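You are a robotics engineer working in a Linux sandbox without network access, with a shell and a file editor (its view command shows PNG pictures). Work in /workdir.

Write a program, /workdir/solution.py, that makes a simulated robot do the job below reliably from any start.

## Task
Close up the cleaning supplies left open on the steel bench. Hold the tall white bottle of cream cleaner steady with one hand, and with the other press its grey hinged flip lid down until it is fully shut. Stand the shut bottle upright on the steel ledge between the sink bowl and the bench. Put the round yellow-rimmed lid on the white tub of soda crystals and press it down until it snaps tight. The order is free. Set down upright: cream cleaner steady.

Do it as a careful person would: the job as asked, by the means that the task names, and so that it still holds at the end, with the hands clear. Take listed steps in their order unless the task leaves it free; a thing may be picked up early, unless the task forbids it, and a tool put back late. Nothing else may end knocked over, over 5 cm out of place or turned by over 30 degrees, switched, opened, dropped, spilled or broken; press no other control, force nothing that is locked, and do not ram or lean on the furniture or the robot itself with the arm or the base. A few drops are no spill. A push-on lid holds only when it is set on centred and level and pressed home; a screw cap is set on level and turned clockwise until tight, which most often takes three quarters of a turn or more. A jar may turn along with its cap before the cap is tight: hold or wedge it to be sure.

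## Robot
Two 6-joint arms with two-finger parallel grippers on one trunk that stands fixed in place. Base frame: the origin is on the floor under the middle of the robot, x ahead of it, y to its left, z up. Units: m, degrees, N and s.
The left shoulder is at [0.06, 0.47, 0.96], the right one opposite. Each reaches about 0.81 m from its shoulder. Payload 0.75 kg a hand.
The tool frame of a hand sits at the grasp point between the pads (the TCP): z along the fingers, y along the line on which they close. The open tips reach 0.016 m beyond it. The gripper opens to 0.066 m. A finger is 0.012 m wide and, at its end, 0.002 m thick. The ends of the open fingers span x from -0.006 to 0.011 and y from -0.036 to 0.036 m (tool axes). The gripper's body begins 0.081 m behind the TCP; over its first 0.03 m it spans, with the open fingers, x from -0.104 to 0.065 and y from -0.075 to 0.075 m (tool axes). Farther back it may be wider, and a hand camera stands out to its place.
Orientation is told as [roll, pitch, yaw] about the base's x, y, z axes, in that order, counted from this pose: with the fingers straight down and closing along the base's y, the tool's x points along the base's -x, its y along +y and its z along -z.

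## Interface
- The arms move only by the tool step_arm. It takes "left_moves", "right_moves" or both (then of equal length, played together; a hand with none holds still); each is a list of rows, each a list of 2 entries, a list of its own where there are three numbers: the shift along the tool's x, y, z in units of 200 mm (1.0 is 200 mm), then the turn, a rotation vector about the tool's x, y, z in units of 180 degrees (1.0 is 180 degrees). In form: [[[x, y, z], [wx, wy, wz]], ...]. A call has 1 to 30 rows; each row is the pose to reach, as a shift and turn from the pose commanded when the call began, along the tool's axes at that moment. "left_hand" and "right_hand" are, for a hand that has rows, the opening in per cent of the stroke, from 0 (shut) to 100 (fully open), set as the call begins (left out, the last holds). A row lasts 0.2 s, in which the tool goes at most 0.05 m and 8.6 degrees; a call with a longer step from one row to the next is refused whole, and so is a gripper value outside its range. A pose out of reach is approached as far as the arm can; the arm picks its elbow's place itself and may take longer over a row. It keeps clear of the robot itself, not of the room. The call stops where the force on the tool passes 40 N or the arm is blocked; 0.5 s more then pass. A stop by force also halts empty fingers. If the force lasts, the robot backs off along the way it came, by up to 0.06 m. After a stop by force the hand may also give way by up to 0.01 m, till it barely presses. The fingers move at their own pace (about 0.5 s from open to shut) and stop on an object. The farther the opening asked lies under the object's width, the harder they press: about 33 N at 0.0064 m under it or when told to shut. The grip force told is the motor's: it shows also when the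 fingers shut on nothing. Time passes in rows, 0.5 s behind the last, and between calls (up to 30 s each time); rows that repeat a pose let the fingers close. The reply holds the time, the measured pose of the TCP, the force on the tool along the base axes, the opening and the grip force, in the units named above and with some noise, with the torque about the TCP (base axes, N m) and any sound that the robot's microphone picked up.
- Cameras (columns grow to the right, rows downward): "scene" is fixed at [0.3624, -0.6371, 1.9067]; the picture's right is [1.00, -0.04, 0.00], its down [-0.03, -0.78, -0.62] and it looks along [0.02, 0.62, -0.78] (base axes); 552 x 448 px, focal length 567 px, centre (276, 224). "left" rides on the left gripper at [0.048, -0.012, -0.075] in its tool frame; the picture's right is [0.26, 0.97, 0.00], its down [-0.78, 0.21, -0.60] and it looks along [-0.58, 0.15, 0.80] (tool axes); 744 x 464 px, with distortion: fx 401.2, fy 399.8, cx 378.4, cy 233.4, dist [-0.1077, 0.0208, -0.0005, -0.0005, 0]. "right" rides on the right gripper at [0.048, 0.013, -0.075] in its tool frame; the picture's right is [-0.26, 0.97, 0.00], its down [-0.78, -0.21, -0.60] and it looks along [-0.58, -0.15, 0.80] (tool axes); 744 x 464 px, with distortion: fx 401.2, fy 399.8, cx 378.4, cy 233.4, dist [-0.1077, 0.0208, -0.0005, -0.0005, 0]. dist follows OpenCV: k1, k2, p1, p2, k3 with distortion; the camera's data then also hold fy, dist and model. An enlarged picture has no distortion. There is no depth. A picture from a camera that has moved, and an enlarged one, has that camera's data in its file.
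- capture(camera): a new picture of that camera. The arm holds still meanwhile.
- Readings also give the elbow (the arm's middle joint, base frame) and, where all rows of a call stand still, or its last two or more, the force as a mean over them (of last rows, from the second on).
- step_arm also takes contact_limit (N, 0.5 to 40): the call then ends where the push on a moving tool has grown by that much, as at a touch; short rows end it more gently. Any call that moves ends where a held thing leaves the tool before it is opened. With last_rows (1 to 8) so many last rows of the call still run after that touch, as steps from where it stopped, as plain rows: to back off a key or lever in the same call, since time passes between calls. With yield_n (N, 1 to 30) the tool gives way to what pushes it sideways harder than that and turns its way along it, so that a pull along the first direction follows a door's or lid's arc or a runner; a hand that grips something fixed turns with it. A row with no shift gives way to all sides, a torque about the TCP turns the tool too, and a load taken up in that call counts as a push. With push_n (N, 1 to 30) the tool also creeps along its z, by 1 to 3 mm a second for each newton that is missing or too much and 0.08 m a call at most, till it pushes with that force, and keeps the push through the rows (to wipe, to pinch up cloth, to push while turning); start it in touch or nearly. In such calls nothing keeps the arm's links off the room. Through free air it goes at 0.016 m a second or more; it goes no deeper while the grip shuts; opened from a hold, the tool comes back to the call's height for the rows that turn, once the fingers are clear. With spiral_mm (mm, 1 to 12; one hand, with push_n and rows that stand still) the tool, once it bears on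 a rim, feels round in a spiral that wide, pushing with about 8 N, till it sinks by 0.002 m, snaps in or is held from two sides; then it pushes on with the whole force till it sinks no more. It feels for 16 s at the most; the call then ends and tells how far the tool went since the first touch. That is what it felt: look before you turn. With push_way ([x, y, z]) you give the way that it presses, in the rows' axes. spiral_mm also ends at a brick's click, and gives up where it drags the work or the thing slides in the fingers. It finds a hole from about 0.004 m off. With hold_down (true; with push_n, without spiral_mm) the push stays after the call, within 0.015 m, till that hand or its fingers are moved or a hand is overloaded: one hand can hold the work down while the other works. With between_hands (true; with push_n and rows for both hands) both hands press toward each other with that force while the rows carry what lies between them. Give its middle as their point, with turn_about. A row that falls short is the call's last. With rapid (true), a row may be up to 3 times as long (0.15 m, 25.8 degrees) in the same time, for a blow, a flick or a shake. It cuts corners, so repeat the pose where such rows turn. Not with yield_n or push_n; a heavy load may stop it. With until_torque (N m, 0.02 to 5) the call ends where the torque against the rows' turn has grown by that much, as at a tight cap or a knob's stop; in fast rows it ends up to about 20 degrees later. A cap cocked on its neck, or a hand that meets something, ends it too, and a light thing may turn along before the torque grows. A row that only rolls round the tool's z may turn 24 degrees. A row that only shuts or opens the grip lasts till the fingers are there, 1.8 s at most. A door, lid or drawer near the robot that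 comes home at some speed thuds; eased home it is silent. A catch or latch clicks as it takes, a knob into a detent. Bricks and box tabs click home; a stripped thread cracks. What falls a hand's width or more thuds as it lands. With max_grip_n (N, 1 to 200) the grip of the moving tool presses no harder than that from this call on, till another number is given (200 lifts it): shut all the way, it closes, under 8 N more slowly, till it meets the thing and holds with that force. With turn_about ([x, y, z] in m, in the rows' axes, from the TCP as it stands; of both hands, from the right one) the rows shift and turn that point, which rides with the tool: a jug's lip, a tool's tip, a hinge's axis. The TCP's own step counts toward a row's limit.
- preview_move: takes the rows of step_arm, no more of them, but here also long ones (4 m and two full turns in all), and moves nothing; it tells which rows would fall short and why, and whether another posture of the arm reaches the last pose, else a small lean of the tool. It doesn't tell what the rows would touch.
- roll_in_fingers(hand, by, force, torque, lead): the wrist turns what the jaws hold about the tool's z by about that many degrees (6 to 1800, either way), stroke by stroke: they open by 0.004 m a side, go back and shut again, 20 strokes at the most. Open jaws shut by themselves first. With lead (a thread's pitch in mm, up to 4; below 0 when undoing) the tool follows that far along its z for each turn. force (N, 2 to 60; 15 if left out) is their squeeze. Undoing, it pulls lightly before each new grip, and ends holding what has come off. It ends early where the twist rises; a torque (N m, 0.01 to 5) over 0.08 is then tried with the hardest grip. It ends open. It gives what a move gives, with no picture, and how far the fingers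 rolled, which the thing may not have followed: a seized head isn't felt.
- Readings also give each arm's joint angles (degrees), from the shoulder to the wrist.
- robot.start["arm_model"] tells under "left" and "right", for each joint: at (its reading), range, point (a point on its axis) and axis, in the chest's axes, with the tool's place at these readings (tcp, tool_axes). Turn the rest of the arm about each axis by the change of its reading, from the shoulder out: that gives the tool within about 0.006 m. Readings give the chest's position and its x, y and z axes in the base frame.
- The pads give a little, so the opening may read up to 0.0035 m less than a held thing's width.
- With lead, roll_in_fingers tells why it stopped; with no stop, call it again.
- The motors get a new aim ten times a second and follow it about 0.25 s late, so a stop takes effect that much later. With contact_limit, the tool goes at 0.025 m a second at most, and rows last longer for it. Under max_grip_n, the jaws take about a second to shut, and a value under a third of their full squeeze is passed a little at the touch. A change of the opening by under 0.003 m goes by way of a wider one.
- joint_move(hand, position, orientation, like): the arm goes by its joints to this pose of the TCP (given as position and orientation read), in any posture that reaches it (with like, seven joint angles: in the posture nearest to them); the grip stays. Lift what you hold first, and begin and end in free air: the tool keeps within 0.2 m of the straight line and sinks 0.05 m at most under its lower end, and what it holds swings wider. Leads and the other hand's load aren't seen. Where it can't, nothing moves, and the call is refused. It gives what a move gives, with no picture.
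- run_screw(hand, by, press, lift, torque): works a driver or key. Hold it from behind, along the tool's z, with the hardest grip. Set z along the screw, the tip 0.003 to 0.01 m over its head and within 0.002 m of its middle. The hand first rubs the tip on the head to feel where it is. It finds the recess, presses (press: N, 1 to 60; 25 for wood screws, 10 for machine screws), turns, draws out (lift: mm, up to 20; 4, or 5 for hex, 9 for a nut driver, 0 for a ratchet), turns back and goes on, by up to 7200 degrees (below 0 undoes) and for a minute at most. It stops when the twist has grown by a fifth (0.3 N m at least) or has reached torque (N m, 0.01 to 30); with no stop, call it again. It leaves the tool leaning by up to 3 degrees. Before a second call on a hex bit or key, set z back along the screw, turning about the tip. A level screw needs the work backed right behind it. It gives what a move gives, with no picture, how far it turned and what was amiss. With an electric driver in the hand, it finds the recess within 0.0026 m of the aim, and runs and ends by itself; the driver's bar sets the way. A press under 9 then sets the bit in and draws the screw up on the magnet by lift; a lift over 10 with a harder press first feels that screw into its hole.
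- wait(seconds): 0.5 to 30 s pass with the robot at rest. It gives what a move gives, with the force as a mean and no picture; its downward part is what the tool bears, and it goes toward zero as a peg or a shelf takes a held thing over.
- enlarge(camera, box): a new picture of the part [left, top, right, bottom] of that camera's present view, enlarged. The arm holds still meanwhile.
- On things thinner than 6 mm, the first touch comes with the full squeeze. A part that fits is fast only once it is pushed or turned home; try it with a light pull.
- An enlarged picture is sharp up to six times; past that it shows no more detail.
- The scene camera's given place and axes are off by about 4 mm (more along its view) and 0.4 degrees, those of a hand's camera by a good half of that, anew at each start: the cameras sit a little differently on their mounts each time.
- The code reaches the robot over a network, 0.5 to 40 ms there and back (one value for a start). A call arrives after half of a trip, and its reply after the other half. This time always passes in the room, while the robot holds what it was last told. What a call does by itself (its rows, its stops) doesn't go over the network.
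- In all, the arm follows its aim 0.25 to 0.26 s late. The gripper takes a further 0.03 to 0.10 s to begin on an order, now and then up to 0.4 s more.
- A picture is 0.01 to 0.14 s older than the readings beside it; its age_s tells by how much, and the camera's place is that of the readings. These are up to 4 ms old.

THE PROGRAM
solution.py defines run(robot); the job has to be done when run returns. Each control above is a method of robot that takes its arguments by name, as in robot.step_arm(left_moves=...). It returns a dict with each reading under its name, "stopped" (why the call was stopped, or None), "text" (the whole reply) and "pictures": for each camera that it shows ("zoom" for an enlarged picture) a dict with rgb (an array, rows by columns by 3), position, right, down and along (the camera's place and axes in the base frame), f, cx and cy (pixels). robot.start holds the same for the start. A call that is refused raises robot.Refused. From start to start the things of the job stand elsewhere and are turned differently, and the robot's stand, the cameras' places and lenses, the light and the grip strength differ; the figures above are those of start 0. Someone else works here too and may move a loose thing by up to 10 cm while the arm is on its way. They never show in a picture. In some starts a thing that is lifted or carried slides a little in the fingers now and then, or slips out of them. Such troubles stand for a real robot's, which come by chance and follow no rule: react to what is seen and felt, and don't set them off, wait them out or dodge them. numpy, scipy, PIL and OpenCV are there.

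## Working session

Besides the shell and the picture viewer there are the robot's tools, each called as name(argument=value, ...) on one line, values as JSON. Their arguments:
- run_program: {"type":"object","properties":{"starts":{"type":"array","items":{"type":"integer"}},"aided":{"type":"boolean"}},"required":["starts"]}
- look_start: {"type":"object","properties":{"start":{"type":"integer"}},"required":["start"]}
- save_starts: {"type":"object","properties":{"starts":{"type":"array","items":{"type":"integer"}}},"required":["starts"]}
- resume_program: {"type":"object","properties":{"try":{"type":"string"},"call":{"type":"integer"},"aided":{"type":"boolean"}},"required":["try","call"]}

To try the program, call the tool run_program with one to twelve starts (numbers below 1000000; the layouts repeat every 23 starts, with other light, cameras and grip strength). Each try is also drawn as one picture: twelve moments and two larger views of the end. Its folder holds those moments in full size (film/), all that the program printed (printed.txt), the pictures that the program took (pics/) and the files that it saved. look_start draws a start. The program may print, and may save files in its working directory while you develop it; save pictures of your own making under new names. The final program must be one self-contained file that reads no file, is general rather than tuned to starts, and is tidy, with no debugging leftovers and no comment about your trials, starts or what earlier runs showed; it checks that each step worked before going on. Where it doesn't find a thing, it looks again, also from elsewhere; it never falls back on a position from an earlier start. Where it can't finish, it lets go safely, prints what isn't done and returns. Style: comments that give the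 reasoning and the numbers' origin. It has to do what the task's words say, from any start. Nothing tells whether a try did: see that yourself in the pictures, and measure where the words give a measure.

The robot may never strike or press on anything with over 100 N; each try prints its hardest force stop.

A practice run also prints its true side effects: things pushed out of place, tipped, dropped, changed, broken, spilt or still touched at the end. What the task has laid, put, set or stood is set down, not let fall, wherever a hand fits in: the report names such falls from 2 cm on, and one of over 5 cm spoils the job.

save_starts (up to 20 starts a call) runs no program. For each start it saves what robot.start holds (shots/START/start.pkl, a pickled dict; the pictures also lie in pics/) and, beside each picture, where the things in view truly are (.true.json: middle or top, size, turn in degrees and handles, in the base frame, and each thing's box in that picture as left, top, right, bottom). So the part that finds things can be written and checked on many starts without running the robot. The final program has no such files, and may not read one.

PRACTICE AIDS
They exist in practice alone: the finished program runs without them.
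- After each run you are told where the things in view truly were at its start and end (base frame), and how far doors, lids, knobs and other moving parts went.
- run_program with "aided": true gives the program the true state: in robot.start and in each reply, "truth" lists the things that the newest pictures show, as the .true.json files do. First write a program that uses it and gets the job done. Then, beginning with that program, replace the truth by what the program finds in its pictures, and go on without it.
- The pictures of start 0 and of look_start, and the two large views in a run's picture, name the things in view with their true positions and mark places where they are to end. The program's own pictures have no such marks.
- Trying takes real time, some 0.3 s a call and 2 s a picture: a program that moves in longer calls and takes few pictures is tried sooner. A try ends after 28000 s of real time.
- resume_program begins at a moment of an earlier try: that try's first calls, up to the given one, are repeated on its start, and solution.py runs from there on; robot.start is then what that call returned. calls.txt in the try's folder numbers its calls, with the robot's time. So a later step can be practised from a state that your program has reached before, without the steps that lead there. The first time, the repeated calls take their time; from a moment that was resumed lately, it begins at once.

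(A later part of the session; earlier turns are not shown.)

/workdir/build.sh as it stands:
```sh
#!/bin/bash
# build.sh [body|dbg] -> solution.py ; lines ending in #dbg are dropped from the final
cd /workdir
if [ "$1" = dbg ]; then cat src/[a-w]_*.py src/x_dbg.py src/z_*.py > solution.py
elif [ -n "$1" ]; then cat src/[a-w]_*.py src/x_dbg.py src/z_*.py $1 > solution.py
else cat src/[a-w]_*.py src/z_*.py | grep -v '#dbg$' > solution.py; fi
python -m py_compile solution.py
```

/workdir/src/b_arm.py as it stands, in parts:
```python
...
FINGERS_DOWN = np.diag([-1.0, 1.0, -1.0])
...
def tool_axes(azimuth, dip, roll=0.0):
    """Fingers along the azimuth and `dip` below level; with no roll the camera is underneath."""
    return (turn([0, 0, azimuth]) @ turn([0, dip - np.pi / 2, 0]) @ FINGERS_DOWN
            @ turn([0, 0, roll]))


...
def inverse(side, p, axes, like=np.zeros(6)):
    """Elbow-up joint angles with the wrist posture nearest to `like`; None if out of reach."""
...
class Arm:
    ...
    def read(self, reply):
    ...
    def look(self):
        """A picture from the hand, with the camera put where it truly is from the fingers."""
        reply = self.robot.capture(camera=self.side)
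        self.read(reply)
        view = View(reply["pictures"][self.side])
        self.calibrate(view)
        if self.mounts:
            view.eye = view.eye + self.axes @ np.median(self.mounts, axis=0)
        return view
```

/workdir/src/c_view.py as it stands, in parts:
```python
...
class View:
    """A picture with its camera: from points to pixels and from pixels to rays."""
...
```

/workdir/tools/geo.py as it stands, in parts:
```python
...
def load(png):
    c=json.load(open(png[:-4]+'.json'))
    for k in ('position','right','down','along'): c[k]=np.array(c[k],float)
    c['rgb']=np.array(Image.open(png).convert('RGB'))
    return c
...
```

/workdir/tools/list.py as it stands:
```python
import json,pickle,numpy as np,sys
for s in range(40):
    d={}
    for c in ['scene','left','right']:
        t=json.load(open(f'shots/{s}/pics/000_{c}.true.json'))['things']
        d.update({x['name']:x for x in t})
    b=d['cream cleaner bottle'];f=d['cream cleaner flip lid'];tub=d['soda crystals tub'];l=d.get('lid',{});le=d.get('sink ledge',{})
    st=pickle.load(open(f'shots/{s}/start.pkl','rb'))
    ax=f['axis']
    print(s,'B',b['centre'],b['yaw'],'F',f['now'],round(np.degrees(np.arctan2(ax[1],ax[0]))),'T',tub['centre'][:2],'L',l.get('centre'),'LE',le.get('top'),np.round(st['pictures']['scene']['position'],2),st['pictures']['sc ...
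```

```bash
cd /workdir && cat src/f_tub.py src/g_bench.py src/h_bottle.py
```

```text
# ---------------------------------------------------------------- the tub in pictures

# Measured in enlarged pictures: the rim shows as a thin bright line, with a blue stripe under it.
TUB_HEIGHT = 0.107
RIM_RADIUS = 0.0541
STRIPE = (0.0531, 0.0132)                           # its radius, and how far it lies under the rim
FOOT_STRIPE = (0.0458, 0.1035)                      # the same for the blue stripe at the foot


def spot_tubs(view, middle, reach, step, covered=False):
    """Likely middles of the tub's rim within `reach` of `middle`, as (score, place), best first.
    When the lid may cover the rim, the two stripes alone count."""
    pixel = np.linalg.norm(middle - view.eye) / view.focal[0]
    soft = np.log(cv2.GaussianBlur(view.rgb, (0, 0), max(0.5, 0.4 * step / pixel)) + 8)
    count, margin = int(reach / step), int(0.07 / step)
    grid = np.moveaxis(np.mgrid[-count - margin:count + margin + 1, -count - margin:count + margin + 1], 0, 2)
    flat = middle[:2] + step * grid
    width = max(0.002, 1.3 * pixel)

    def evidence(image, circle, angles, contrast):
        """For every middle: on what share of a circle `contrast(inside, on, outside)` reaches 1."""
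        pixels = view.pixels(np.dstack([flat, np.full(flat.shape[:2], middle[2] - circle[1])]))
        above = np.where(view.inside(pixels), sample(image, pixels), np.nan)
        total = 0
        for angle in angles:
            spots = np.rint(np.outer(circle[0] + width * np.array([-1, 0, 1]), heading(angle)[:2]) / step)
            values = [above[i:i + 2 * count + 1, j:j + 2 * count + 1] for i, j in spots.astype(int) + margin]
            total += np.nan_to_num(np.clip(contrast(*values), 0, 1))
        return total / len(angles)

    blue, facing = soft[..., 2] - soft[..., 0], bearing(view.eye - middle) + np.linspace(-1.1, 1.1, 22)
    stripe = evidence(blue, STRIPE, facing, lambda inner, on, outer: (on - np.maximum(inner, outer)) / 0.08)
    if covered:
        foot = evidence(blue, FOOT_STRIPE, facing, lambda inner, on, outer: (on - outer) / 0.25)
        score = 0.5 * stripe + 0.5 * foot
    else:
        rim = evidence(soft.mean(2), (RIM_RADIUS, 0), np.linspace(0, 2 * np.pi, 48, endpoint=False),
                       lambda inner, on, outer: (on - np.minimum(inner, outer)) / 0.15)
        score = 0.6 * rim + 0.4 * ndimage.maximum_filter(stripe, 3)
    score = ndimage.gaussian_filter(score, 0.6)
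    peaks = np.argwhere(score == ndimage.maximum_filter(score, int(0.04 / step)))
    peaks = sorted(peaks, key=lambda at: -score[tuple(at)])[:3]
    return [(score[tuple(at)], middle + step * np.r_[at - count, 0]) for at in peaks]


def fit_tub(view, middle, spread):
    """Middle and normal of the open tub's rim from a rough place, or None."""
    pixel = np.linalg.norm(middle - view.eye) / view.focal[0]
    light = np.log(cv2.GaussianBlur(view.rgb.mean(2), (0, 0), 0.6) + 8)
    angles, normal = np.linspace(0, 2 * np.pi, 150, endpoint=False), UP
    for reach in (0.006, 0.003, 0.0015):
        pixels = view.pixels(ring(middle, RIM_RADIUS + np.arange(-reach - 0.002, reach + 0.002, 0.0001), angles, normal))
        profile = sample(light, pixels)
        # A line, not a step: brighter than what lies on either side.
        lift = profile[20:-20] - np.maximum(profile[8:-32], profile[32:-8])
        step = profile[20:-20] - np.minimum(profile[8:-32], profile[32:-8])
        strength = np.sqrt(np.maximum(lift, 0) * np.maximum(step, 0))
        found = pixels[20 + strength.argmax(0), np.arange(len(angles))]
        good = (strength.max(0) > 0.03) & view.inside(found)
        if good.sum() < 50:
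            return None
        middle, normal, miss = fit_rings(view, [found[good]], [RIM_RADIUS], middle, normal, spread, 0.0003)
    return (middle, normal) if np.sum(miss < max(0.0005, pixel)) > 75 else None


# ---------------------------------------------------------------- the bench and the ledge in pictures

# The fitted furniture, measured once. Where the robot stands in front of it is found anew.
BENCH_TOP = 0.888
LEDGE_TOP = 0.880
LEDGE_FROM_FRONT = 0.355                            # its middle, from the front edge of the bench
LEDGE_TO_BOWL = 0.075                               # from its middle to the bowl, on the left
LEDGE_TO_JOINT = 0.110                              # and to the joint with the bench, on the right
STRIP = 0.002                                       # the pitch at which lines are searched for


def strips(view, origin, along, length, width):
    """Log brightness on a level patch: rows run along `along`, and follow each other leftward."""
    across, ahead = np.mgrid[0:width:STRIP, 0:length:2 * STRIP]
    pixels = view.pixels(origin + ahead[..., None] * along + across[..., None] * np.cross(UP, along))
    light = sample(np.log(cv2.GaussianBlur(view.rgb.mean(2), (0, 0), 0.6) + 8), pixels)
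    return np.where(view.inside(pixels), ndimage.uniform_filter1d(light, 3, axis=1), np.nan)


def rises(light, rows):
    """How much brighter it is so many rows on than so many rows back."""
    rise = np.roll(light, -rows, 0) - np.roll(light, rows, 0)
    rise[:rows] = rise[-rows:] = np.nan
    return rise


def find_edge(view, y, slant):
    """A point of the bench's front edge near this y, and the level way inward from it; or None.
    The edge runs within `slant` (rad) of the base's y."""
    best = (0.3, None)                              # true edges score 0.45 and more
    for angle in np.arange(-slant, slant + 1e-6, 0.006):
        inward = heading(angle)
        along = np.cross(inward, UP)
        middle = np.array([0.18, y, BENCH_TOP])
        light = strips(view, middle - 0.25 * along, along, 0.5, 0.26)
        # The steel is brighter than the cupboard under it, and without lines of its own.
        rise = np.minimum(np.fmax(rises(light, 2), 2 * (light - np.roll(light, 2, 0))), rises(light, 6) + 0.05)
        share = np.nan_to_num(np.clip(rise / 0.25, 0, 1)).mean(1)
        lines = np.nan_to_num(np.clip(np.abs(rises(light, 1)) / 0.25, 0, 1)).mean(1)
        score = share - np.array([lines[k + 5:k + 25].max(initial=0) for k in range(len(lines))]) / 2
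        if score.max() > best[0]:
            best = (score.max(), (middle + score.argmax() * STRIP * inward, inward))
    return best[1]


def find_ledge(view, front, slant):
    """The middle of the ledge, from the bowl's edge and the joint on either side of it; or None."""
    best = (0.1, None)
    for angle in np.arange(-slant, slant + 1e-6, 0.006):
        along = heading(angle)
        origin = np.array([front + 0.03, -0.05, LEDGE_TOP + 0.003])
        light = strips(view, origin, along, 0.5, 0.6)
        bowl = np.nan_to_num(np.clip(-rises(light, 2)[:, 25:] / 0.15, 0, 1))
        groove = np.minimum(np.roll(light, 2, 0), np.roll(light, -2, 0)) - light
        joint = np.nan_to_num(np.clip(groove / 0.06, 0, 1))
        bowl, joint = (ndimage.maximum_filter1d(x.mean(1) - ndimage.median_filter(x.mean(1), 21), 5) for x in (bowl, joint))
        rows = np.arange(round(LEDGE_TO_JOINT / STRIP), len(bowl) - round(LEDGE_TO_BOWL / STRIP))
        score = np.sqrt(np.maximum(bowl[rows + round(LEDGE_TO_BOWL / STRIP)], 0)
                        * np.maximum(joint[rows - round(LEDGE_TO_JOINT / STRIP)], 0))
        row = rows[score.argmax()]
        if score.max() > max(best[0], 1.4 * score[np.abs(rows - row) > 10].max()):
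            # The ledge runs along the base's x: take its y where it was seen best, near the front.
            y = (origin + 0.2 * along + row * STRIP * np.cross(UP, along))[1]
            best = (score.max(), np.array([front + LEDGE_FROM_FRONT, y, LEDGE_TOP]))
    return best[1]


# ---------------------------------------------------------------- the bottle

COLLAR_GRIP = np.array([0.002, 0.0, 0.006])         # where the collar's middle is held, in tool axes
HOLDING_DIP = np.radians(20)                        # any steeper, the fingers meet the flip lid
PRESSING_DIP = np.radians(28)
HANDS_APART = np.radians(52)                        # least azimuth of each hand when both are at the cap
BOTTLE_LOAD = np.radians([0, -0.85, -0.55, 0, -0.5, 0])     # measured extra lag of the joints
CARRY_HEIGHT = 0.016                                # a bottle that slips from here stays standing
CARRY_SPEED = 0.07


def see_collar(arm, expected, farthest=0.4):
    """The picture, the collar's middle and its axis. The collar has to be about where expected."""
    for _ in range(2):
        view = arm.look()
        found = fit_collar(view, expected) if np.linalg.norm(expected - arm.p) < 0.1 else None
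        if found is None:
            rough = spot_collar(view, expected[2], farthest=farthest)
            found = None if rough is None else fit_collar(view, rough)
        if found is not None:
            log("  collar", arm.side, found[0], "in tool", np.round(1000 * arm.axes.T @ (found[0] - arm.p), 1))  #dbg
            return view, *found
    raise Trouble(f"the {arm.side} camera does not see the bottle's cap")


def search_bottle(arm):
    """Roughly where the cap is, seen from behind the bench's front edge and over the bottle's top."""
    for place, azimuth in (((0.22, 0.30), -55), ((0.16, 0.22), -75), ((0.24, 0.36), -20), ((0.14, 0.16), -45)):
        arm.swing([*place, 1.23], tool_axes(np.radians(azimuth), np.radians(32)))
        view = arm.look()
        rough = spot_collar(view, BENCH_TOP + COLLAR_OVER_FOOT, farthest=0.6)
        log("search", azimuth, rough)  #dbg
        if rough is not None:
            found = fit_collar(view, rough)
            return rough if found is None or abs(found[0][2] - rough[2]) > 0.04 else found[0]
    raise Trouble("no standing bottle is to be seen")


def face_collar(arm, collar, apart):
    """Brings the open hand to 0.16 m from the cap. Returns the azimuth and the collar seen from there."""
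    for _ in range(3):
        azimuth = bearing(collar - SHOULDER[arm.side])
        if apart:
            azimuth = max(azimuth, HANDS_APART) if arm.side == "right" else min(azimuth, -HANDS_APART)
        place = np.r_[(collar - 0.16 * heading(azimuth))[:2], BENCH_TOP + COLLAR_OVER_FOOT + 0.04]
        arm.move(place, tool_axes(azimuth, PRESSING_DIP), speed=0.2, opening=STROKE)
        before, collar = collar, see_collar(arm, collar)[1]
        if np.linalg.norm((collar - before)[:2]) < 0.04:
            return azimuth, collar
    raise Trouble("the bottle does not stay in one place")


def close_in(arm, collar, axes, distance):
    """Moves till the collar is this far ahead of the grip, and looks again."""
    arm.move(collar - axes @ (COLLAR_GRIP + [0, 0, distance]), axes, speed=0.08)
    view, seen, up = see_collar(arm, collar)
    if np.linalg.norm(seen - collar) > 0.025:
        raise Trouble("the bottle has been moved")
    return view, seen, up


def holds_collar(arm):
    return 0.027 < arm.width < 0.036


def grip_collar(arm, collar, axes):
    collar = close_in(arm, collar, axes, 0.015)[1]
    arm.move(collar - axes @ COLLAR_GRIP, axes, speed=0.04, within=0.002)
    arm.grip(0.0, rows=4)
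    say(arm, "grip")  #dbg
    if not holds_collar(arm):
        raise Trouble("the fingers missed the bottle's collar")


def back_off(arm, distance=0.1):
    """Opens the hand and draws it back along its fingers."""
    arm.relax()
    arm.grip(STROKE, rows=3)
    arm.move(arm.p - distance * arm.axes[:, 2], speed=0.1)


def shut_flip_lid(left, right):
    """Holds the bottle by its collar with the left hand and presses the flip lid shut with the
    right. Ends with the left hand still holding it."""
    hinges, angles = np.radians(np.arange(0, 360, 7.5)), np.radians([0, 10, 20, 30, 40, 50, 60, 75, 90])
    azimuth, collar = face_collar(left, search_bottle(left), True)
    holding = tool_axes(azimuth, HOLDING_DIP)

    # Each hand's readings are off in their own way, so each measures the cap for itself. The right
    # one does so first: its open fingers would be in the way of the left ones.
    azimuth, cap = face_collar(right, collar, True)
    pressing = tool_axes(azimuth, PRESSING_DIP)
    view, cap, up = close_in(right, cap, pressing, 0.055)
    if np.linalg.norm(cap - collar) > 0.05:
        raise Trouble("the bottle has been moved")
    scores = flip_lid_scores(view, cap, up, hinges, angles)
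    shut = cap + (HINGE[1] + CUP_SPAN[1]) * UP - pressing @ TIP_CORNER
    waiting = shut - 0.07 * heading(azimuth) + 0.035 * UP
    right.move(waiting, pressing, opening=0.0)

    view, collar, up = close_in(left, collar, holding, 0.055)
    scores += flip_lid_scores(view, collar, up, hinges, angles)
    hinge, angle = np.unravel_index(scores.argmax(), scores.shape)
    log("hinge", np.degrees(wrap(hinges[hinge])).round(), "open", np.degrees(angles[angle]).round(), scores.max().round(2))  #dbg
    grip_collar(left, collar, holding)

    # Pressed from straight above, a lid this far open may fall back: sweep it over from the hinge's side.
    back = heading(hinges[hinge])
    right.heard = ""
    right.move(shut + 0.03 * back + 0.03 * UP, pressing, speed=0.08, within=0.002)
    right.follow([(shut - 0.004 * back, pressing)], speed=0.03)
    say(right, "swept")  #dbg
    for depth in (0.008, 0.014, 0.02):              # the arm gives about 1 mm for each newton
        right.follow([(shut - 0.004 * back - depth * UP, pressing)], speed=0.02)
        say(right, "pressed")  #dbg
        if "click" in right.heard or right.stopped:
            break
    pressed_home = abs(right.p[2] - shut[2]) < 0.005
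    right.move(shut + 0.03 * UP, pressing, speed=0.06)
    right.move(waiting - 0.06 * heading(azimuth), pressing)
    # A catch that had taken before gives no click.
    if "click" not in right.heard and not (angles[angle] == 0 and pressed_home):
        raise Trouble("the flip lid did not click shut")


def look_for_ledge(robot, left, front):
    """The ledge in the scene camera, or else in the left hand's; that hand has to be empty."""
    ledge = find_ledge(View(robot.capture(camera="scene")["pictures"]["scene"]), front, 0.012)
    if ledge is None:
        left.move([front + 0.08, 0.29, 1.06], tool_axes(np.radians(-25), np.radians(65)), opening=0.0)
        ledge = find_ledge(left.look(), front, 0.1)
        left.move(*left.home, opening=STROKE)
    log("ledge", ledge)  #dbg
    if ledge is None:
        raise Trouble("the ledge is not to be seen")
    return ledge


def set_bottle_down(arm, height):
    """Lowers the held bottle till it stands, from about this height of the hand on, and lets go."""
    for depth in (0.012, 0.024, 0.036):
        if not holds_collar(arm):
            break
        goal = np.r_[arm.p[:2], height - depth]
        arm.follow([(goal, arm.axes)], speed=0.025)
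        say(arm, "down", height - depth)  #dbg
        if arm.p[2] > goal[2] + 0.006:
            break
    back_off(arm, 0.075)


def carry_bottle(arm, goal):
    """Carries the held bottle low over the bench and stands it at the goal."""
    start, held = arm.p, arm.axes

    def pose(x, y):
        azimuth = bearing(np.array([x, y]) - SHOULDER[arm.side][:2])
        axes = turn([0, 0, azimuth - bearing(held[:, 2])]) @ held
        return np.array([x, y, start[2] + CARRY_HEIGHT]) - (axes @ COLLAR_GRIP) * [1, 1, 0], axes

    # First across to the ledge, then along it: the dish rack stands in the corner between.
    legs = [(start + CARRY_HEIGHT * UP, held), pose(min(start[0], goal[0]), goal[1]), pose(*goal[:2])]
    arm.load = BOTTLE_LOAD
    standing = start[2]
    try:
        for leg in legs:
            for _ in range(4):
                arrived = arm.follow([leg], CARRY_SPEED, learn=0.5)
                say(arm, "carry", round(1000 * (arm.p[2] - start[2])))  #dbg
                if not holds_collar(arm):
                    raise Trouble("the bottle slipped out of the fingers")
                if arrived and abs(arm.p[2] - leg[0][2]) < 0.004:
                    break
            if not arrived:
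                raise Trouble(f"the bottle met something: {arm.stopped}")
        standing += LEDGE_TOP - BENCH_TOP
    finally:
        set_bottle_down(arm, standing)


def stand_on_ledge(arm, ledge):
    """Takes the bottle, held or not, to the ledge and checks that it stands there."""
    # The side toward the bench has the more room; 0.68 m is as far as the arm carries well.
    goal = ledge - [0, 0.005, 0]
    goal[0] = min(goal[0], SHOULDER[arm.side][0] + np.sqrt(0.68 ** 2 - (goal - SHOULDER[arm.side])[1] ** 2))
    if not holds_collar(arm):
        azimuth, collar = face_collar(arm, search_bottle(arm), False)
        holding = tool_axes(azimuth, HOLDING_DIP)
        grip_collar(arm, close_in(arm, collar, holding, 0.055)[1], holding)
    carry_bottle(arm, goal)
    _, collar, up = see_collar(arm, arm.p + arm.axes @ (COLLAR_GRIP + [0, 0, 0.075]))
    log("stands", np.round(1000 * (collar - goal)), up)  #dbg
    if abs(collar[1] - goal[1]) > 0.025 or abs(collar[0] - goal[0]) > 0.05 or up[2] < np.cos(0.2):
        raise Trouble("the bottle does not stand upright on the ledge")
```

```bash
cd /workdir && cat src/i_close.py src/x_dbg.py src/z_main.py; cat tools/lib.py tools/mont.py
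```

```text
# ---------------------------------------------------------------- the tub's lid

# The lid is wider than the gripper opens, and flat on top. So it is slid till it juts out over the
# bench's edge and is pinched there, one finger over its rim and one under.
LABEL_OVER_SKIRT = 0.0075                           # the pictures give the label's plane
TOP_OVER_LABEL = 0.0025
INSET = 0.018                                       # its middle stays this far behind the edge
BITE = 0.012
SET_BACK = 0.018                                    # set down off centre, the lower finger clears the tub


class Watch:
    """A camera that stands still and sees the tub, and the lid at it, in enlarged pictures."""

    def __init__(self, robot, left):
        self.robot = robot
        region = np.array([0.45, -0.12, BENCH_TOP + TUB_HEIGHT])
        for self.camera, self.spread in (("scene", 0.007), ("left", 0.1)):
            if self.camera == "left":
                left.swing([0.28, 0.14, 1.25], tool_axes(np.radians(-57), np.radians(55)))
            self.wide = View(robot.capture(camera=self.camera)["pictures"][self.camera])
            for _, place in spot_tubs(self.wide, region, 0.25, 0.0015):
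                if self.measure(place):
                    return
        raise Trouble("the open tub is not to be seen")

    def enlarged(self, place):
        half = max(0.1 * self.wide.focal[0] / np.linalg.norm(place - self.wide.eye), self.wide.size[1] / 12)
        pixel = np.clip(self.wide.pixels(place - 0.025 * UP), half, self.wide.size - half)
        box = [int(x) for x in np.r_[pixel - half, pixel + half]]
        return View(self.robot.enlarge(camera=self.camera, box=box)["pictures"]["zoom"])

    def measure(self, place):
        """Finds the open tub's rim near this place. It is level, which corrects the camera's tilt."""
        view = self.enlarged(place)
        score, place = spot_tubs(view, place, 0.02, 0.001)[0]
        found = fit_tub(view, place, self.spread)
        log("tub", round(score, 2), found)  #dbg
        if found is None or score < 0.6 or abs(found[0][2] - place[2]) > 0.06:      # other things score under 0.45
            return False
        self.tub, self.level = found[0], levelled(found[1]).T
        return True

    def lid(self):
        """The lid's label from the middle of the rim, and its normal; None if it isn't at the tub."""
        view = self.enlarged(self.tub)
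        view.turn(self.level, self.tub)
        score, place = spot_tubs(view, self.tub, 0.02, 0.0005, covered=True)[0]
        found = find_lid(view, self.tub[2] + 0.01, UP, 0.2)
        log("  watch: tub", round(score, 2), np.round(1000 * (place - self.tub), 1), "lid", found and (np.round(1000 * (found[0] - self.tub), 1), np.degrees(found[1][:2]).round(1), found[2]))  #dbg
        tell(self.robot, "lid", "tub")  #dbg
        if score < 0.3:
            raise Trouble("the tub has been moved")
        if np.linalg.norm(place - self.tub) > 0.003:            # the stripes alone are good to 2 mm
            self.tub = place
        return None if found is None else (found[0] - self.tub, found[1])


def see_lid(arm, height, normal=UP):
    """The lid from the hand, or None. The hand's tilt is read wrong by some degrees, which the
    lid's known normal shows: returns the corrected middle, that error and the corrected view."""
    view = arm.look()
    found = find_lid(view, height, normal)
    if found is None:
        return None
    error = levelled(found[1]) @ levelled(normal).T
    view.turn(error.T, arm.p)
    log("  lid", arm.p + error.T @ (found[0] - arm.p), np.degrees(found[1][:2]).round(1), found[2])  #dbg
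    return arm.p + error.T @ (found[0] - arm.p), error, view


def survey(arm, y, x=0.27):
    """Points the right camera down at the front of the bench, from above all that stands on it."""
    arm.move([x, y, 1.16], tool_axes(np.radians(15), np.radians(110)), speed=0.25, opening=STROKE)


def look_for_front(robot, arm):
    """The x of the bench's front edge."""
    for y in (-0.33, -0.42):
        survey(arm, y)
        edge = find_edge(arm.look(), y, 0.12)
        if edge is not None:
            return edge[0][0]
    edge = find_edge(View(robot.capture(camera="scene")["pictures"]["scene"]), -0.05, 0.012)
    if edge is None:
        raise Trouble("the bench's edge is not to be seen")
    return edge[0][0]


def look_for_lid(arm, y):
    """The lid on the bench, and how far its middle lies behind the front edge."""
    for x, y in ((0.27, y), (0.27, -0.2), (0.27, -0.38), (0.36, -0.3), (0.27, -0.08)):
        survey(arm, y, x)
        seen = see_lid(arm, BENCH_TOP + LABEL_OVER_SKIRT)
        edge = seen and find_edge(seen[2], seen[0][1], 0.12)
        if edge and seen[0][2] < BENCH_TOP + 0.04:
            log("inset", round(1000 * (seen[0] - edge[0]) @ edge[1]))  #dbg
            return seen[0], (seen[0] - edge[0]) @ edge[1]
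    raise Trouble("the tub's lid is not to be seen on the bench")


def hover_over_lid(arm, lid, normal=UP):
    """Looks at the lid from near by, with the fingers as steep as the arm can work there.
    Returns its middle, in the hand's own readings, and the hand's axes."""
    for _ in range(2):
        out = heading(bearing(lid - SHOULDER[arm.side]))
        for dip in (75, 65, 55, 45, 35):
            axes = tool_axes(bearing(out), np.radians(dip))
            place = lid - axes @ [-0.025, 0, 0.12]
            if arm.reaches(place, axes) and arm.reaches(lid + 0.03 * out + 0.05 * UP, axes):
                break
        arm.move(place, axes, speed=0.2, opening=STROKE)
        seen = see_lid(arm, lid[2], normal)
        if seen is None:
            break
        before, lid = lid, seen[0]
        if np.linalg.norm(lid - before) < 0.04:
            return lid, axes
    raise Trouble("the tub's lid is not where it was")


def drag_lid(arm, lid, axes, shift):
    """Slides the lid over the bench with a fingertip on it; that grips better than the steel does."""
    top = lid + TOP_OVER_LABEL * UP - axes @ TIP_CORNER
    arm.move(top + 0.02 * UP, axes, opening=0.0)
    arm.follow([(top - 0.007 * UP, axes)], speed=0.03)
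    say(arm, "touch", round(1000 * (arm.p[2] - top[2]), 1))  #dbg
    # 5 mm under the touch keeps some 6 N on it; the soft arm swallows as much of the way.
    arm.follow([(arm.p - 0.005 * UP + shift + 0.005 * unit(shift), axes)], speed=0.05)
    say(arm, "dragged")  #dbg
    arm.move(arm.p + 0.04 * UP, axes)


def shove_lid(arm, lid, axes, shift, height):
    """Pushes the lid by its rim, with the fingertips at this height."""
    way = unit(shift)
    touch = np.r_[(lid - (LID_RADIUS + 0.005) * way)[:2], height] - axes @ TIP_MIDDLE
    arm.move(touch - 0.018 * way + 0.035 * UP, axes, opening=0.0)
    arm.move(touch - 0.018 * way, axes, speed=0.04)
    arm.move(touch + shift, axes, speed=0.025)
    say(arm, "shoved", np.round(1000 * shift))  #dbg
    arm.move(touch + shift - 0.01 * way, axes, speed=0.05)
    arm.move(arm.p + 0.04 * UP, axes)


def slide_to_edge(arm, tub):
    """Slides the lid till it juts out over the edge; returns where it then lies."""
    lid, inset = look_for_lid(arm, -0.3)
    stuck = False
    for _ in range(6):
        if inset < INSET + 0.009:
            return lid
        # Keep the two rims 25 mm apart all the way.
        shift = np.array([INSET - inset, 0.0, 0.0])
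        if tub[0] < lid[0] + 0.1 and abs(lid[1] - tub[1]) < 0.138:
            shift[1] = tub[1] + np.sign(lid[1] - tub[1]) * 0.138 - lid[1]
            if abs(shift[1]) > 0.03 and tub[0] < lid[0]:
                shift[0] = 0
        near, axes = hover_over_lid(arm, lid)
        if np.linalg.norm((near - lid)[:2]) < 0.03:
            if stuck:
                shove_lid(arm, near, axes, shift, near[2] - 0.002)
            else:
                drag_lid(arm, near, axes, shift)
        before = lid
        lid, inset = look_for_lid(arm, np.clip(lid[1] - 0.01, -0.38, -0.1))
        stuck = np.linalg.norm((lid - before - shift)[:2]) > 0.012 and inset < 0.1 or np.linalg.norm(lid - before) < 0.005
    raise Trouble("the tub's lid would not slide to the edge")


def holds_lid(arm):
    return 0.004 < arm.width < 0.015


def pinch_lid(arm, lid):
    """Pinches the jutting rim. Returns the hand's axes that will hold the lid level."""
    # The wrist needs 0.24 m of room from the shoulder's axis; the hand comes as square as that allows.
    for azimuth in np.radians([-10, -15, -20, -25, -30, -35, -40]):
        ahead = heading(azimuth)
        if np.linalg.norm((lid - 0.25 * ahead - SHOULDER[arm.side])[:2]) > 0.24:
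            break
    # Sloping by 18 degrees, the hand's body stays clear of the robot's own table.
    axes = tool_axes(azimuth, np.radians(18), -np.pi / 2)
    arm.move(lid - 0.1 * ahead + 0.12 * UP, axes, speed=0.2, opening=STROKE)
    place = lid - 0.095 * ahead + 0.04 * UP
    arm.move(place, axes)
    seen = see_lid(arm, lid[2])
    if seen is None or np.linalg.norm((seen[0] - lid)[:2]) > 0.035:
        raise Trouble("the tub's lid is not where it was")
    lid, error, _ = seen
    pinch = lid - (LID_RADIUS - BITE) * ahead - (LABEL_OVER_SKIRT - 0.005) * UP - axes @ TIP_MIDDLE
    arm.move(pinch - 0.035 * ahead + 0.01 * UP, error @ axes, opening=0.036)
    arm.move(pinch - 0.025 * ahead, error @ axes, speed=0.05, within=0.002)
    arm.move(pinch, error @ axes, speed=0.03)
    say(arm, "at rim", np.round(1000 * (arm.p - pinch), 1))  #dbg
    arm.grip(0.0, rows=5)
    say(arm, "pinched")  #dbg
    if not holds_lid(arm):
        raise Trouble("the fingers missed the lid's rim")
    return error @ tool_axes(azimuth, 0.0, -np.pi / 2)


def carry_lid(arm, poses, speed):
    for _ in range(3):
        arrived = arm.follow(poses, speed)
        if not holds_lid(arm):
            raise Trouble("the lid slipped out of the fingers")
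        if arrived:
            return
        poses = poses[-1:]
    raise Trouble(f"the lid met something: {arm.stopped}")


def lay_lid_on_tub(arm, watch, level):
    """Lays the pinched lid on the rim, a little short of the middle, and lets go."""
    ahead = unit(level[:, 2] * [1, 1, 0])
    start, pinched = arm.pose
    # It may droop by 10 degrees in the fingers: 45 mm over the rim, its far side still clears it.
    high = start[2] + TUB_HEIGHT + 0.045
    carry_lid(arm, [(start + 0.05 * UP, pinched), (np.r_[start[:2] + 0.04 * ahead[:2], high], level)], 0.1)
    say(arm, "lifted")  #dbg
    over = watch.tub - (SET_BACK + LID_RADIUS - BITE + TIP) * ahead
    carry_lid(arm, [(np.r_[over[:2], high], level)], 0.12)
    for clearance in (0.028, 0.014, 0.014, 0.014, None):
        seen = watch.lid()
        if seen is None:
            raise Trouble("the held lid is not to be seen over the tub")
        offset, normal = seen
        gap = (offset - LID_RADIUS * levelled(normal) @ ahead)[2] - LABEL_OVER_SKIRT     # at the fingers
        miss = (offset + SET_BACK * ahead) * [1, 1, 0]
        log("  gap", round(1000 * gap, 1), "miss", np.round(1000 * miss, 1))  #dbg
        if clearance is None or gap < 0.02 and np.linalg.norm(miss) < 0.003:
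            break
        carry_lid(arm, [(arm.p - miss + (clearance - gap) * UP, level)], 0.04)
    if np.linalg.norm(miss) > 0.007:
        raise Trouble("the lid could not be brought over the tub")
    carry_lid(arm, [(arm.p - miss - gap * UP, level)], 0.02)
    say(arm, "laid")  #dbg
    arm.grip(0.05, rows=4)
    arm.move(arm.p - 0.045 * ahead, level, speed=0.05)
    arm.move(arm.p + 0.08 * UP, level)


def press_lid_home(arm, watch):
    """Nudges the lid till it drops over the rim, and presses it till it snaps."""
    for _ in range(5):
        seen = watch.lid()
        if seen is None or np.linalg.norm(seen[0]) > 0.045:
            raise Trouble("the lid does not lie on the tub")
        offset, normal = seen
        lid, axes = hover_over_lid(arm, watch.tub + offset, normal)
        tilt, off = np.arccos(normal[2]), np.linalg.norm(offset[:2])
        if tilt > 0.035 or off > 0.005:
            # Off centre, it hangs down on the side where it juts out. Pushed from there, its skirt
            # guides it round the rim; the last 4 mm only slide the tub along.
            way = -unit(offset * [1, 1, 0] / 0.008 + normal * [1, 1, 0] / 0.1)
            shove_lid(arm, lid, axes, (off + 0.004) * way, lid[2] - LID_RADIUS * tilt - LABEL_OVER_SKIRT)
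            lid = lid + (off + 0.002) * way
            watch.lid()  #dbg
        top = lid + TOP_OVER_LABEL * UP - axes @ TIP_CORNER
        arm.heard = ""
        arm.move(top + 0.02 * UP, axes, opening=0.0)
        for depth in (0.012, 0.02, 0.028):
            arm.follow([(top - depth * UP, axes)], speed=0.025)
            say(arm, "press")  #dbg
            if "snap" in arm.heard or arm.stopped:
                break
        arm.move(top + 0.03 * UP, axes, speed=0.08)
        arm.move(arm.p - 0.12 * heading(bearing(axes[:, 2])) + 0.05 * UP, axes)
        if "snap" in arm.heard:
            watch.lid()  #dbg
            return
    raise Trouble("the lid did not snap onto the tub")


np.set_printoptions(precision=4,suppress=True,linewidth=200)
import pickle
D=np.radians
def truth(reply): return {t['name']:t for t in reply.get('truth',[])}
def say(a,tag='',*more):
    print(tag,a.side,a.p,'c-p',np.round((a.command[0]-a.p)*1000),'F',a.force.round(),'w',a.width,'q',np.round(np.degrees(a.q)),a.stopped or '',a.heard,*more)
def log(*x): print(*x)
def tell(robot,*names,cam='scene'):
    if 'truth' not in robot.start: return
    T=truth(robot.capture(camera=cam))
    for k,t in T.items():
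        if any(k.endswith(n) for n in names) and not (k.endswith('flip lid') and 'flip lid' not in names): print('      TRUE',k,{k:v for k,v in t.items() if k in('centre','tilt','now')})


def run(robot):
    left, right = Arm(robot, "left"), Arm(robot, "right")
    right.swing([0.27, -0.33, 1.16], tool_axes(np.radians(15), np.radians(110)))
    front = look_for_front(robot, right)
    left.swing([0.22, 0.30, 1.23], tool_axes(np.radians(-55), np.radians(32)))
    ledge = look_for_ledge(robot, left, front)
    shut_flip_lid(left, right)
    stand_on_ledge(left, ledge)
    left.move(*left.home, speed=0.25)
    survey(right, -0.38)
    watch = Watch(robot, left)
    lid = slide_to_edge(right, watch.tub)
    lay_lid_on_tub(right, watch, pinch_lid(right, lid))
    press_lid_home(right, watch)
    right.move(*right.home, speed=0.25)
import glob,sys,re,ast,time
sys.path.insert(0,'/workdir/tools')
from geo import load,truth as truth_of
for f in sorted(glob.glob('/workdir/src/[a-w]_*.py')): exec(open(f).read())
np.set_printoptions(precision=4,suppress=True,linewidth=200)
def V(f): return View(load(f))
def save(name,ims,cols):
    h=max(i.shape[0] for i in ims); w=max(i.shape[1] for i in ims)
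    rows=(len(ims)+cols-1)//cols; W=np.zeros((rows*h,cols*w,3),np.uint8)
    for k,i in enumerate(ims):
        i=np.clip(i,0,255).astype(np.uint8)
        if i.ndim==2: i=np.dstack([i]*3)
        W[k//cols*h:k//cols*h+i.shape[0],k%cols*w:k%cols*w+i.shape[1]]=i
    cv2.imwrite(name,W[...,::-1])
def dots(im,px,col=(255,0,0),r=1):
    for p in np.reshape(px,(-1,2)): cv2.circle(im,(int(round(p[0]*16)),int(round(p[1]*16))),r*16,col,-1,cv2.LINE_AA,4)
import sys
from PIL import Image, ImageDraw
# usage: mont.py out cols scale files...
out,cols,sc=sys.argv[1],int(sys.argv[2]),float(sys.argv[3])
fs=sys.argv[4:]
ims=[Image.open(f).convert('RGB') for f in fs]
w=int(max(i.width for i in ims)*sc);h=int(max(i.height for i in ims)*sc)
rows=(len(ims)+cols-1)//cols
W=Image.new('RGB',(w*cols,h*rows))
d=ImageDraw.Draw(W)
for k,i in enumerate(ims):
    W.paste(i.resize((int(i.width*sc),int(i.height*sc)),Image.LANCZOS),((k%cols)*w,(k//cols)*h))
    d.text(((k%cols)*w+3,(k//cols)*h+3),'/'.join(fs[k].split('/')[-3::2]),fill=(255,255,0))
W.save(out)
```

```bash
cd /workdir && python - <<'E'
import re
s=open('src/b_arm.py').read()
s=s.replace('''        reply = self.robot.capture(camera=self.side)
        self.read(reply)
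        view = View(reply["pictures"][self.side])
''','''        view = View(self.robot.capture(camera=self.side)["pictures"][self.side])
''')
open('src/b_arm.py','w').write(s)
E
./build.sh dbg; python tools/list.py | head -30
```

```text
0 B [0.472, -0.05, 1.036] -175.0 F 50.0 43 T [0.53, -0.15] L [0.47, -0.28, 0.893] LE [0.69, 0.245, 0.88] [ 0.36 -0.64  1.91] 567.0 (448, 552, 3) [0.3004, 0.4702, 1.1585] [0.3003, -0.4694, 1.1587]
1 B [0.36, 0.032, 1.036] 147.0 F 50.0 5 T [0.389, -0.103] L [0.37, -0.28, 0.893] LE [0.59, 0.245, 0.88] [ 0.23 -0.57  1.89] 531.8 (448, 552, 3) [0.3, 0.4704, 1.1581] [0.3004, -0.4704, 1.1581]
2 B [0.441, 0.019, 1.036] -128.0 F 50.0 90 T [0.349, -0.135] L [0.42, -0.28, 0.893] LE [0.64, 0.245, 0.88] [0.09 0.66 1.76] 447.9 (448, 552, 3) [0.3006, 0.4704, 1.158] [0.3004, -0.4705, 1.1588]
3 B [0.416, 0.089, 1.036] -179.0 F 50.0 39 T [0.37, -0.062] L [0.37, -0.23, 0.893] LE [0.59, 0.295, 0.88] [ 0.15 -0.47  1.94] 519.8 (448, 552, 3) [0.3, 0.4698, 1.1585] [0.3005, -0.4702, 1.1582]
4 B [0.4, 0.021, 1.036] -22.0 F 50.0 -164 T [0.359, -0.134] L [0.37, -0.28, 0.893] LE [0.59, 0.245, 0.88] [0.26 0.59 1.88] 553.7 (448, 552, 3) [0.3006, 0.4701, 1.1579] [0.3005, -0.4698, 1.1582]
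5 B [0.396, 0.068, 1.036] -71.0 F 50.0 147 T [0.413, -0.092] L [0.47, -0.23, 0.893] LE [0.69, 0.295, 0.88] [0.21 0.58 1.91] 508.4 (448, 552, 3) [0.3006, 0.4702, 1.1579] [0.3008, -0.47, 1.1585]
6 B [0.417, -0.013, 1.036] 132.0 F 50.0 -10 T [0.395, -0.143] L [0.42, -0.33, 0.893] LE [0.64, 0.195, 0.88] [ 0.11 -0.39  1.95] 535.8 (448, 552, 3) [0.3005, 0.4696, 1.1581] [0.3006, -0.4701, 1.1582]
7 B [0.485, 0.039, 1.036] 76.0 F 50.0 -66 T [0.512, -0.161] L [0.47, -0.33, 0.893] LE [0.69, 0.195, 0.88] [ 0.17 -0.95  2.03] 615.4 (448, 552, 3) [0.3004, 0.4704, 1.1585] [0.3004, -0.4702, 1.1583]
8 B [0.526, 0.044, 1.036] -58.0 F 50.0 160 T [0.464, -0.12] L [0.47, -0.28, 0.893] LE [0.69, 0.245, 0.88] [0.43 0.71 1.86] 530.9 (448, 552, 3) [0.3006, 0.4697, 1.1577] [0.3003, -0.4702, 1.1581]
9 B [0.401, 0.096, 1.036] 52.0 F 50.0 -89 T [0.411, -0.128] L [0.42, -0.28, 0.893] LE [0.64, 0.245, 0.88] [0.08 0.85 2.07] 615.4 (448, 552, 3) [0.3008, 0.4701, 1.1575] [0.3004, -0.4703, 1.1587]
10 B [0.488, 0.036, 1.036] -82.0 F 50.0 136 T [0.444, -0.114] L [0.42, -0.28, 0.893] LE [0.64, 0.245, 0.88] [ 0.27 -0.65  1.84] 520.6 (448, 552, 3) [0.3004, 0.4702, 1.1578] [0.3006, -0.4706, 1.1579]
11 B [0.401, 0.042, 1.036] -23.0 F 50.0 -166 T [0.46, -0.155] L [0.47, -0.33, 0.893] LE [0.69, 0.195, 0.88] [0.53 0.63 1.92] 615.4 (448, 552, 3) [0.3004, 0.47, 1.1581] [0.3007, -0.4704, 1.1584]
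12 B [0.275, -0.08, 1.036] 152.0 F 50.0 10 T [0.418, -0.121] L [0.37, -0.28, 0.893] LE None [ 0.53 -0.74  1.82] 538.6 (448, 552, 3) [0.3, 0.4706, 1.1584] [0.3008, -0.4701, 1.1585]
13 B [0.419, 0.114, 1.036] 131.0 F 50.0 -12 T [0.372, -0.075] L [0.37, -0.23, 0.893] LE [0.59, 0.295, 0.88] [0.04 0.4  1.92] 546.1 (448, 552, 3) [0.3004, 0.4706, 1.1577] [0.3005, -0.4702, 1.1583]
14 B [0.348, 0.087, 1.036] 91.0 F 50.0 -51 T [0.471, -0.056] L [0.42, -0.28, 0.893] LE [0.64, 0.245, 0.88] [ 0.5  -0.65  1.9 ] 527.5 (448, 552, 3) [0.3002, 0.4695, 1.1588] [0.3008, -0.4697, 1.1583]
15 B [0.389, 0.092, 1.036] -158.0 F 50.0 60 T [0.352, -0.087] L [0.42, -0.23, 0.893] LE [0.64, 0.295, 0.88] [0.17 0.52 1.94] 543.8 (448, 552, 3) [0.3004, 0.4706, 1.1576] [0.3003, -0.4701, 1.1582]
16 B [0.404, 0.059, 1.036] 3.0 F 50.0 -139 T [0.39, -0.053] L [0.37, -0.23, 0.893] LE [0.59, 0.295, 0.88] [ 0.29 -0.68  1.83] 551.3 (448, 552, 3) [0.3007, 0.4705, 1.1578] [0.3005, -0.4701, 1.1585]
17 B [0.432, -0.069, 1.036] 80.0 F 50.0 -62 T [0.471, -0.201] L [0.47, -0.33, 0.893] LE [0.69, 0.195, 0.88] [-0.01 -0.39  1.87] 589.9 (448, 552, 3) [0.3001, 0.4698, 1.1584] [0.3003, -0.4704, 1.1589]
18 B [0.49, 0.076, 1.036] -2.0 F 50.0 -144 T [0.362, -0.144] L [0.37, -0.28, 0.893] LE [0.59, 0.245, 0.88] [-0.13  0.61  2.14] 615.4 (448, 552, 3) [0.3004, 0.4703, 1.1579] [0.3007, -0.4701, 1.1587]
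19 B [0.513, 0.085, 1.036] 54.0 F 50.0 -88 T [0.387, -0.108] L [0.42, -0.28, 0.893] LE [0.64, 0.245, 0.88] [0.3  0.59 1.91] 516.8 (448, 552, 3) [0.3001, 0.4707, 1.1578] [0.3004, -0.4698, 1.1581]
20 B [0.375, -0.027, 1.036] -87.0 F 50.0 131 T [0.48, -0.08] L [0.42, -0.23, 0.893] LE [0.64, 0.295, 0.88] [0.27 0.91 2.12] 615.4 (448, 552, 3) [0.3004, 0.4696, 1.1576] [0.3001, -0.4702, 1.159]
21 B [0.35, -0.001, 1.036] -113.0 F 50.0 104 T [0.422, -0.179] L [0.42, -0.33, 0.893] LE [0.64, 0.195, 0.88] [0.2  0.47 1.95] 532.1 (448, 552, 3) [0.3003, 0.4701, 1.158] [0.3006, -0.4702, 1.1584]
22 B [0.533, 0.014, 1.036] -171.0 F 50.0 47 T [0.393, -0.126] L [0.42, -0.33, 0.893] LE None [ 0.19 -0.46  1.96] 484.9 (448, 552, 3) [0.3002, 0.4702, 1.1583] [0.3008, -0.4703, 1.1584]
23 B [0.472, -0.05, 1.036] -175.0 F 50.0 43 T [0.53, -0.15] L [0.47, -0.28, 0.893] LE [0.69, 0.245, 0.88] [ 0.19 -0.45  1.97] 572.5 (448, 552, 3) [0.3005, 0.4703, 1.1583] [0.3005, -0.4696, 1.1587]
24 B [0.36, 0.032, 1.036] 147.0 F 50.0 5 T [0.389, -0.103] L [0.37, -0.28, 0.893] LE [0.59, 0.245, 0.88] [ 0.28 -0.63  1.85] 523.0 (448, 552, 3) [0.3001, 0.4703, 1.158] [0.3003, -0.4706, 1.1581]
25 B [0.441, 0.019, 1.036] -128.0 F 50.0 90 T [0.349, -0.135] L [0.42, -0.28, 0.893] LE [0.64, 0.245, 0.88] [ 0.2  -0.62  1.85] 538.5 (448, 552, 3) [0.3006, 0.4705, 1.158] [0.3006, -0.4704, 1.1587]
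26 B [0.416, 0.089, 1.036] -179.0 F 50.0 39 T [0.37, -0.062] L [0.37, -0.23, 0.893] LE [0.59, 0.295, 0.88] [-0.11  0.51  1.73] 461.9 (448, 552, 3) [0.3001, 0.4699, 1.1584] [0.3004, -0.47, 1.1582]
27 B [0.4, 0.021, 1.036] -22.0 F 50.0 -164 T [0.359, -0.134] L [0.37, -0.28, 0.893] LE [0.59, 0.245, 0.88] [ 0.32 -0.76  1.72] 501.3 (448, 552, 3) [0.3005, 0.47, 1.1578] [0.3003, -0.4698, 1.1584]
28 B [0.396, 0.068, 1.036] -71.0 F 50.0 147 T [0.413, -0.092] L [0.47, -0.23, 0.893] LE [0.69, 0.295, 0.88] [ 0.42 -0.61  1.95] 593.0 (448, 552, 3) [0.3006, 0.4702, 1.158] [0.3008, -0.4698, 1.1584]
29 B [0.417, -0.013, 1.036] 132.0 F 50.0 -10 T [0.395, -0.143] L [0.42, -0.33, 0.893] LE None [-0.07 -0.52  1.74] 494.1 (448, 552, 3) [0.3003, 0.4697, 1.1581] [0.3005, -0.4699, 1.1581]
```

run_program(starts=[0,4], aided=true)

```text
start 0: the program crashed; ended at 3 s after 4 calls; force stops 0; side effects: none; picture: runs/025_start0/film.png
truly, at the start (base frame, m): cream cleaner bottle middle [0.472, -0.05, 1.036], turned -175.0 degrees; cream cleaner flip lid middle [0.48, -0.059, 1.193], turned to 50.0 degrees (shut 0.0, open 165.0); sink ledge top [0.69, 0.245, 0.88], turned -90.0 degrees; soda crystals tub middle [0.53, -0.15, 0.942], turned -90.0 degrees; lid middle [0.47, -0.28, 0.893], turned -90.0 degrees; teaspoon middle [0.63, -0.585, 0.895], turned -88.0 degrees
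truly, at the end (base frame, m): cream cleaner bottle middle [0.472, -0.05, 1.036], turned -175.0 degrees; cream cleaner flip lid middle [0.48, -0.059, 1.193], turned to 50.0 degrees (shut 0.0, open 165.0); sink ledge top [0.69, 0.245, 0.88], turned -90.0 degrees; soda crystals tub middle [0.53, -0.15, 0.942], turned -90.0 degrees; lid middle [0.47, -0.28, 0.893], turned -90.0 degrees
truly, parts that move: cream cleaner flip lid turns from 0 (shut) to 165 (open) degrees: 50 at the start, 50 to 50 on the way, 50 at the end
Traceback (most recent call last):
  File "solution.py", line 1213, in run
    left.swing([0.22, 0.30, 1.23], tool_axes(np.radians(-55), np.radians(32)))
    ~~~~~~~~~~^^^^^^^^^^^^^^^^^^^^^^^^^^^^^^^^^^^^^^^^^^^^^^^^^^^^^^^^^^^^^^^^
  File "solution.py", line 235, in swing
    self.read(self.robot.joint_move(hand=self.side, position=[float(x) for x in p],
              ~~~~~~~~~~~~~~~~~~~~~^^^^^^^^^^^^^^^^^^^^^^^^^^^^^^^^^^^^^^^^^^^^^^^^
Refused: it found no way there; nothing moved

start 4: the program crashed; ended at 3 s after 4 calls; force stops 0; side effects: none; picture: runs/025_start4/film.png
truly, at the start (base frame, m): cream cleaner bottle middle [0.4, 0.021, 1.036], turned -22.0 degrees; cream cleaner flip lid middle [0.397, 0.033, 1.193], turned to 50.0 degrees (shut 0.0, open 165.0); sink ledge top [0.59, 0.245, 0.88], turned -90.0 degrees; soda crystals tub middle [0.359, -0.134, 0.942], turned -109.0 degrees; lid middle [0.37, -0.28, 0.893], turned -90.0 degrees; teaspoon middle [0.53, -0.585, 0.895], turned -88.0 degrees; dish brush middle [0.578, -0.48, 0.908], turned 86.0 degrees
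truly, at the end (base frame, m): cream cleaner bottle middle [0.4, 0.021, 1.036], turned -22.0 degrees; cream cleaner flip lid middle [0.397, 0.033, 1.193], turned to 50.0 degrees (shut 0.0, open 165.0); sink ledge top [0.59, 0.245, 0.88], turned -90.0 degrees; soda crystals tub middle [0.359, -0.134, 0.942], turned -109.0 degrees; lid middle [0.37, -0.28, 0.893], turned -90.0 degrees; spoon middle [0.53, -0.13, 0.897], turned -86.0 degrees; dish brush middle [0.578, -0.48, 0.908], turned 86.0 degrees; ramekin middle [0.645, -0.25, 0.935], turned -90.0 degrees
truly, parts that move: cream cleaner flip lid turns from 0 (shut) to 165 (open) degrees: 50 at the start, 50 to 50 on the way, 50 at the end
Traceback (most recent call last):
  File "solution.py", line 1213, in run
    left.swing([0.22, 0.30, 1.23], tool_axes(np.radians(-55), np.radians(32)))
    ~~~~~~~~~~^^^^^^^^^^^^^^^^^^^^^^^^^^^^^^^^^^^^^^^^^^^^^^^^^^^^^^^^^^^^^^^^
  File "solution.py", line 235, in swing
    self.read(self.robot.joint_move(hand=self.side, position=[float(x) for x in p],
              ~~~~~~~~~~~~~~~~~~~~~^^^^^^^^^^^^^^^^^^^^^^^^^^^^^^^^^^^^^^^^^^^^^^^^
Refused: it found no way there; nothing moved
```

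```bash
cd /workdir && python - <<'E'
exec(open('tools/lib.py').read())
D=np.radians
for place, az in (((0.22, 0.30), -55), ((0.16, 0.22), -75), ((0.24, 0.36), -20), ((0.14, 0.16), -45)):
    q=inverse('left',np.array([*place,1.23]),tool_axes(D(az),D(32)))
    print(place,az,np.degrees(q).round())
print(np.degrees(inverse('left',np.array([.3,.47,1.158]),FINGERS_DOWN)).round())
import pickle
s=pickle.load(open('shots/0/start.pkl','rb'))
for j in s['arm_model']['left']['joints'] if 'joints' in s['arm_model']['left'] else s['arm_model']['left']: print(j)
E
cat runs/025_start0/calls.txt | cut -c1-400; grep -l "joint_move" runs/*/calls.txt | head -30; grep -h "joint_move" runs/01[5-9]*/calls.txt runs/023_start0/calls.txt| cut -c1-300 | sort | uniq | head -20
```

```text
(0.22, 0.3) -55 [-26. -51. 113. -26.  66.  28.]
(0.16, 0.22) -75 [-57. -45. 111. -18.  59.  19.]
(0.24, 0.36) -20 [-68. -53. 114.  40.  77. -42.]
(0.14, 0.16) -45 [-102.  -29.  103.   48.   73.  -57.]
[  0. -20.  91.   0. 108.   0.]
at
range
point
axis
slides
tcp
tool_axes
1 1.6 s joint_move
2 2.3 s step_arm
3 2.3 s capture
runs/007_start0/calls.txt
runs/008_start0/calls.txt
runs/009_start1/calls.txt
runs/010_start1/calls.txt
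runs/011_start1/calls.txt
runs/012_start0/calls.txt
runs/012_start1/calls.txt
runs/013_start0/calls.txt
runs/013_start2/calls.txt
runs/014_start1/calls.txt
runs/014_start12/calls.txt
runs/014_start14/calls.txt
runs/014_start17/calls.txt
runs/014_start18/calls.txt
runs/014_start3/calls.txt
runs/014_start4/calls.txt
runs/014_start5/calls.txt
runs/014_start7/calls.txt
runs/014_start9/calls.txt
runs/015_start0/calls.txt
runs/015_start17/calls.txt
runs/015_start5/calls.txt
runs/016_start0/calls.txt
runs/016_start4/calls.txt
runs/017_start0/calls.txt
runs/017_start4/calls.txt
runs/018_start3/calls.txt
runs/018_start7/calls.txt
runs/019_start1/calls.txt
runs/020_start1/calls.txt
1 1.4 s joint_move
1 1.7 s joint_move
1 1.8 s joint_move
1 2.1 s joint_move
1 2.2 s joint_move
2 1.6 s joint_move
4 3.4 s joint_move
5 8.0 s joint_move
6 7.4 s joint_move
6 7.6 s joint_move
61 91.2 s joint_move
65 93.2 s joint_move
65 95.8 s joint_move
7 6.6 s joint_move
9 9.3 s joint_move
```

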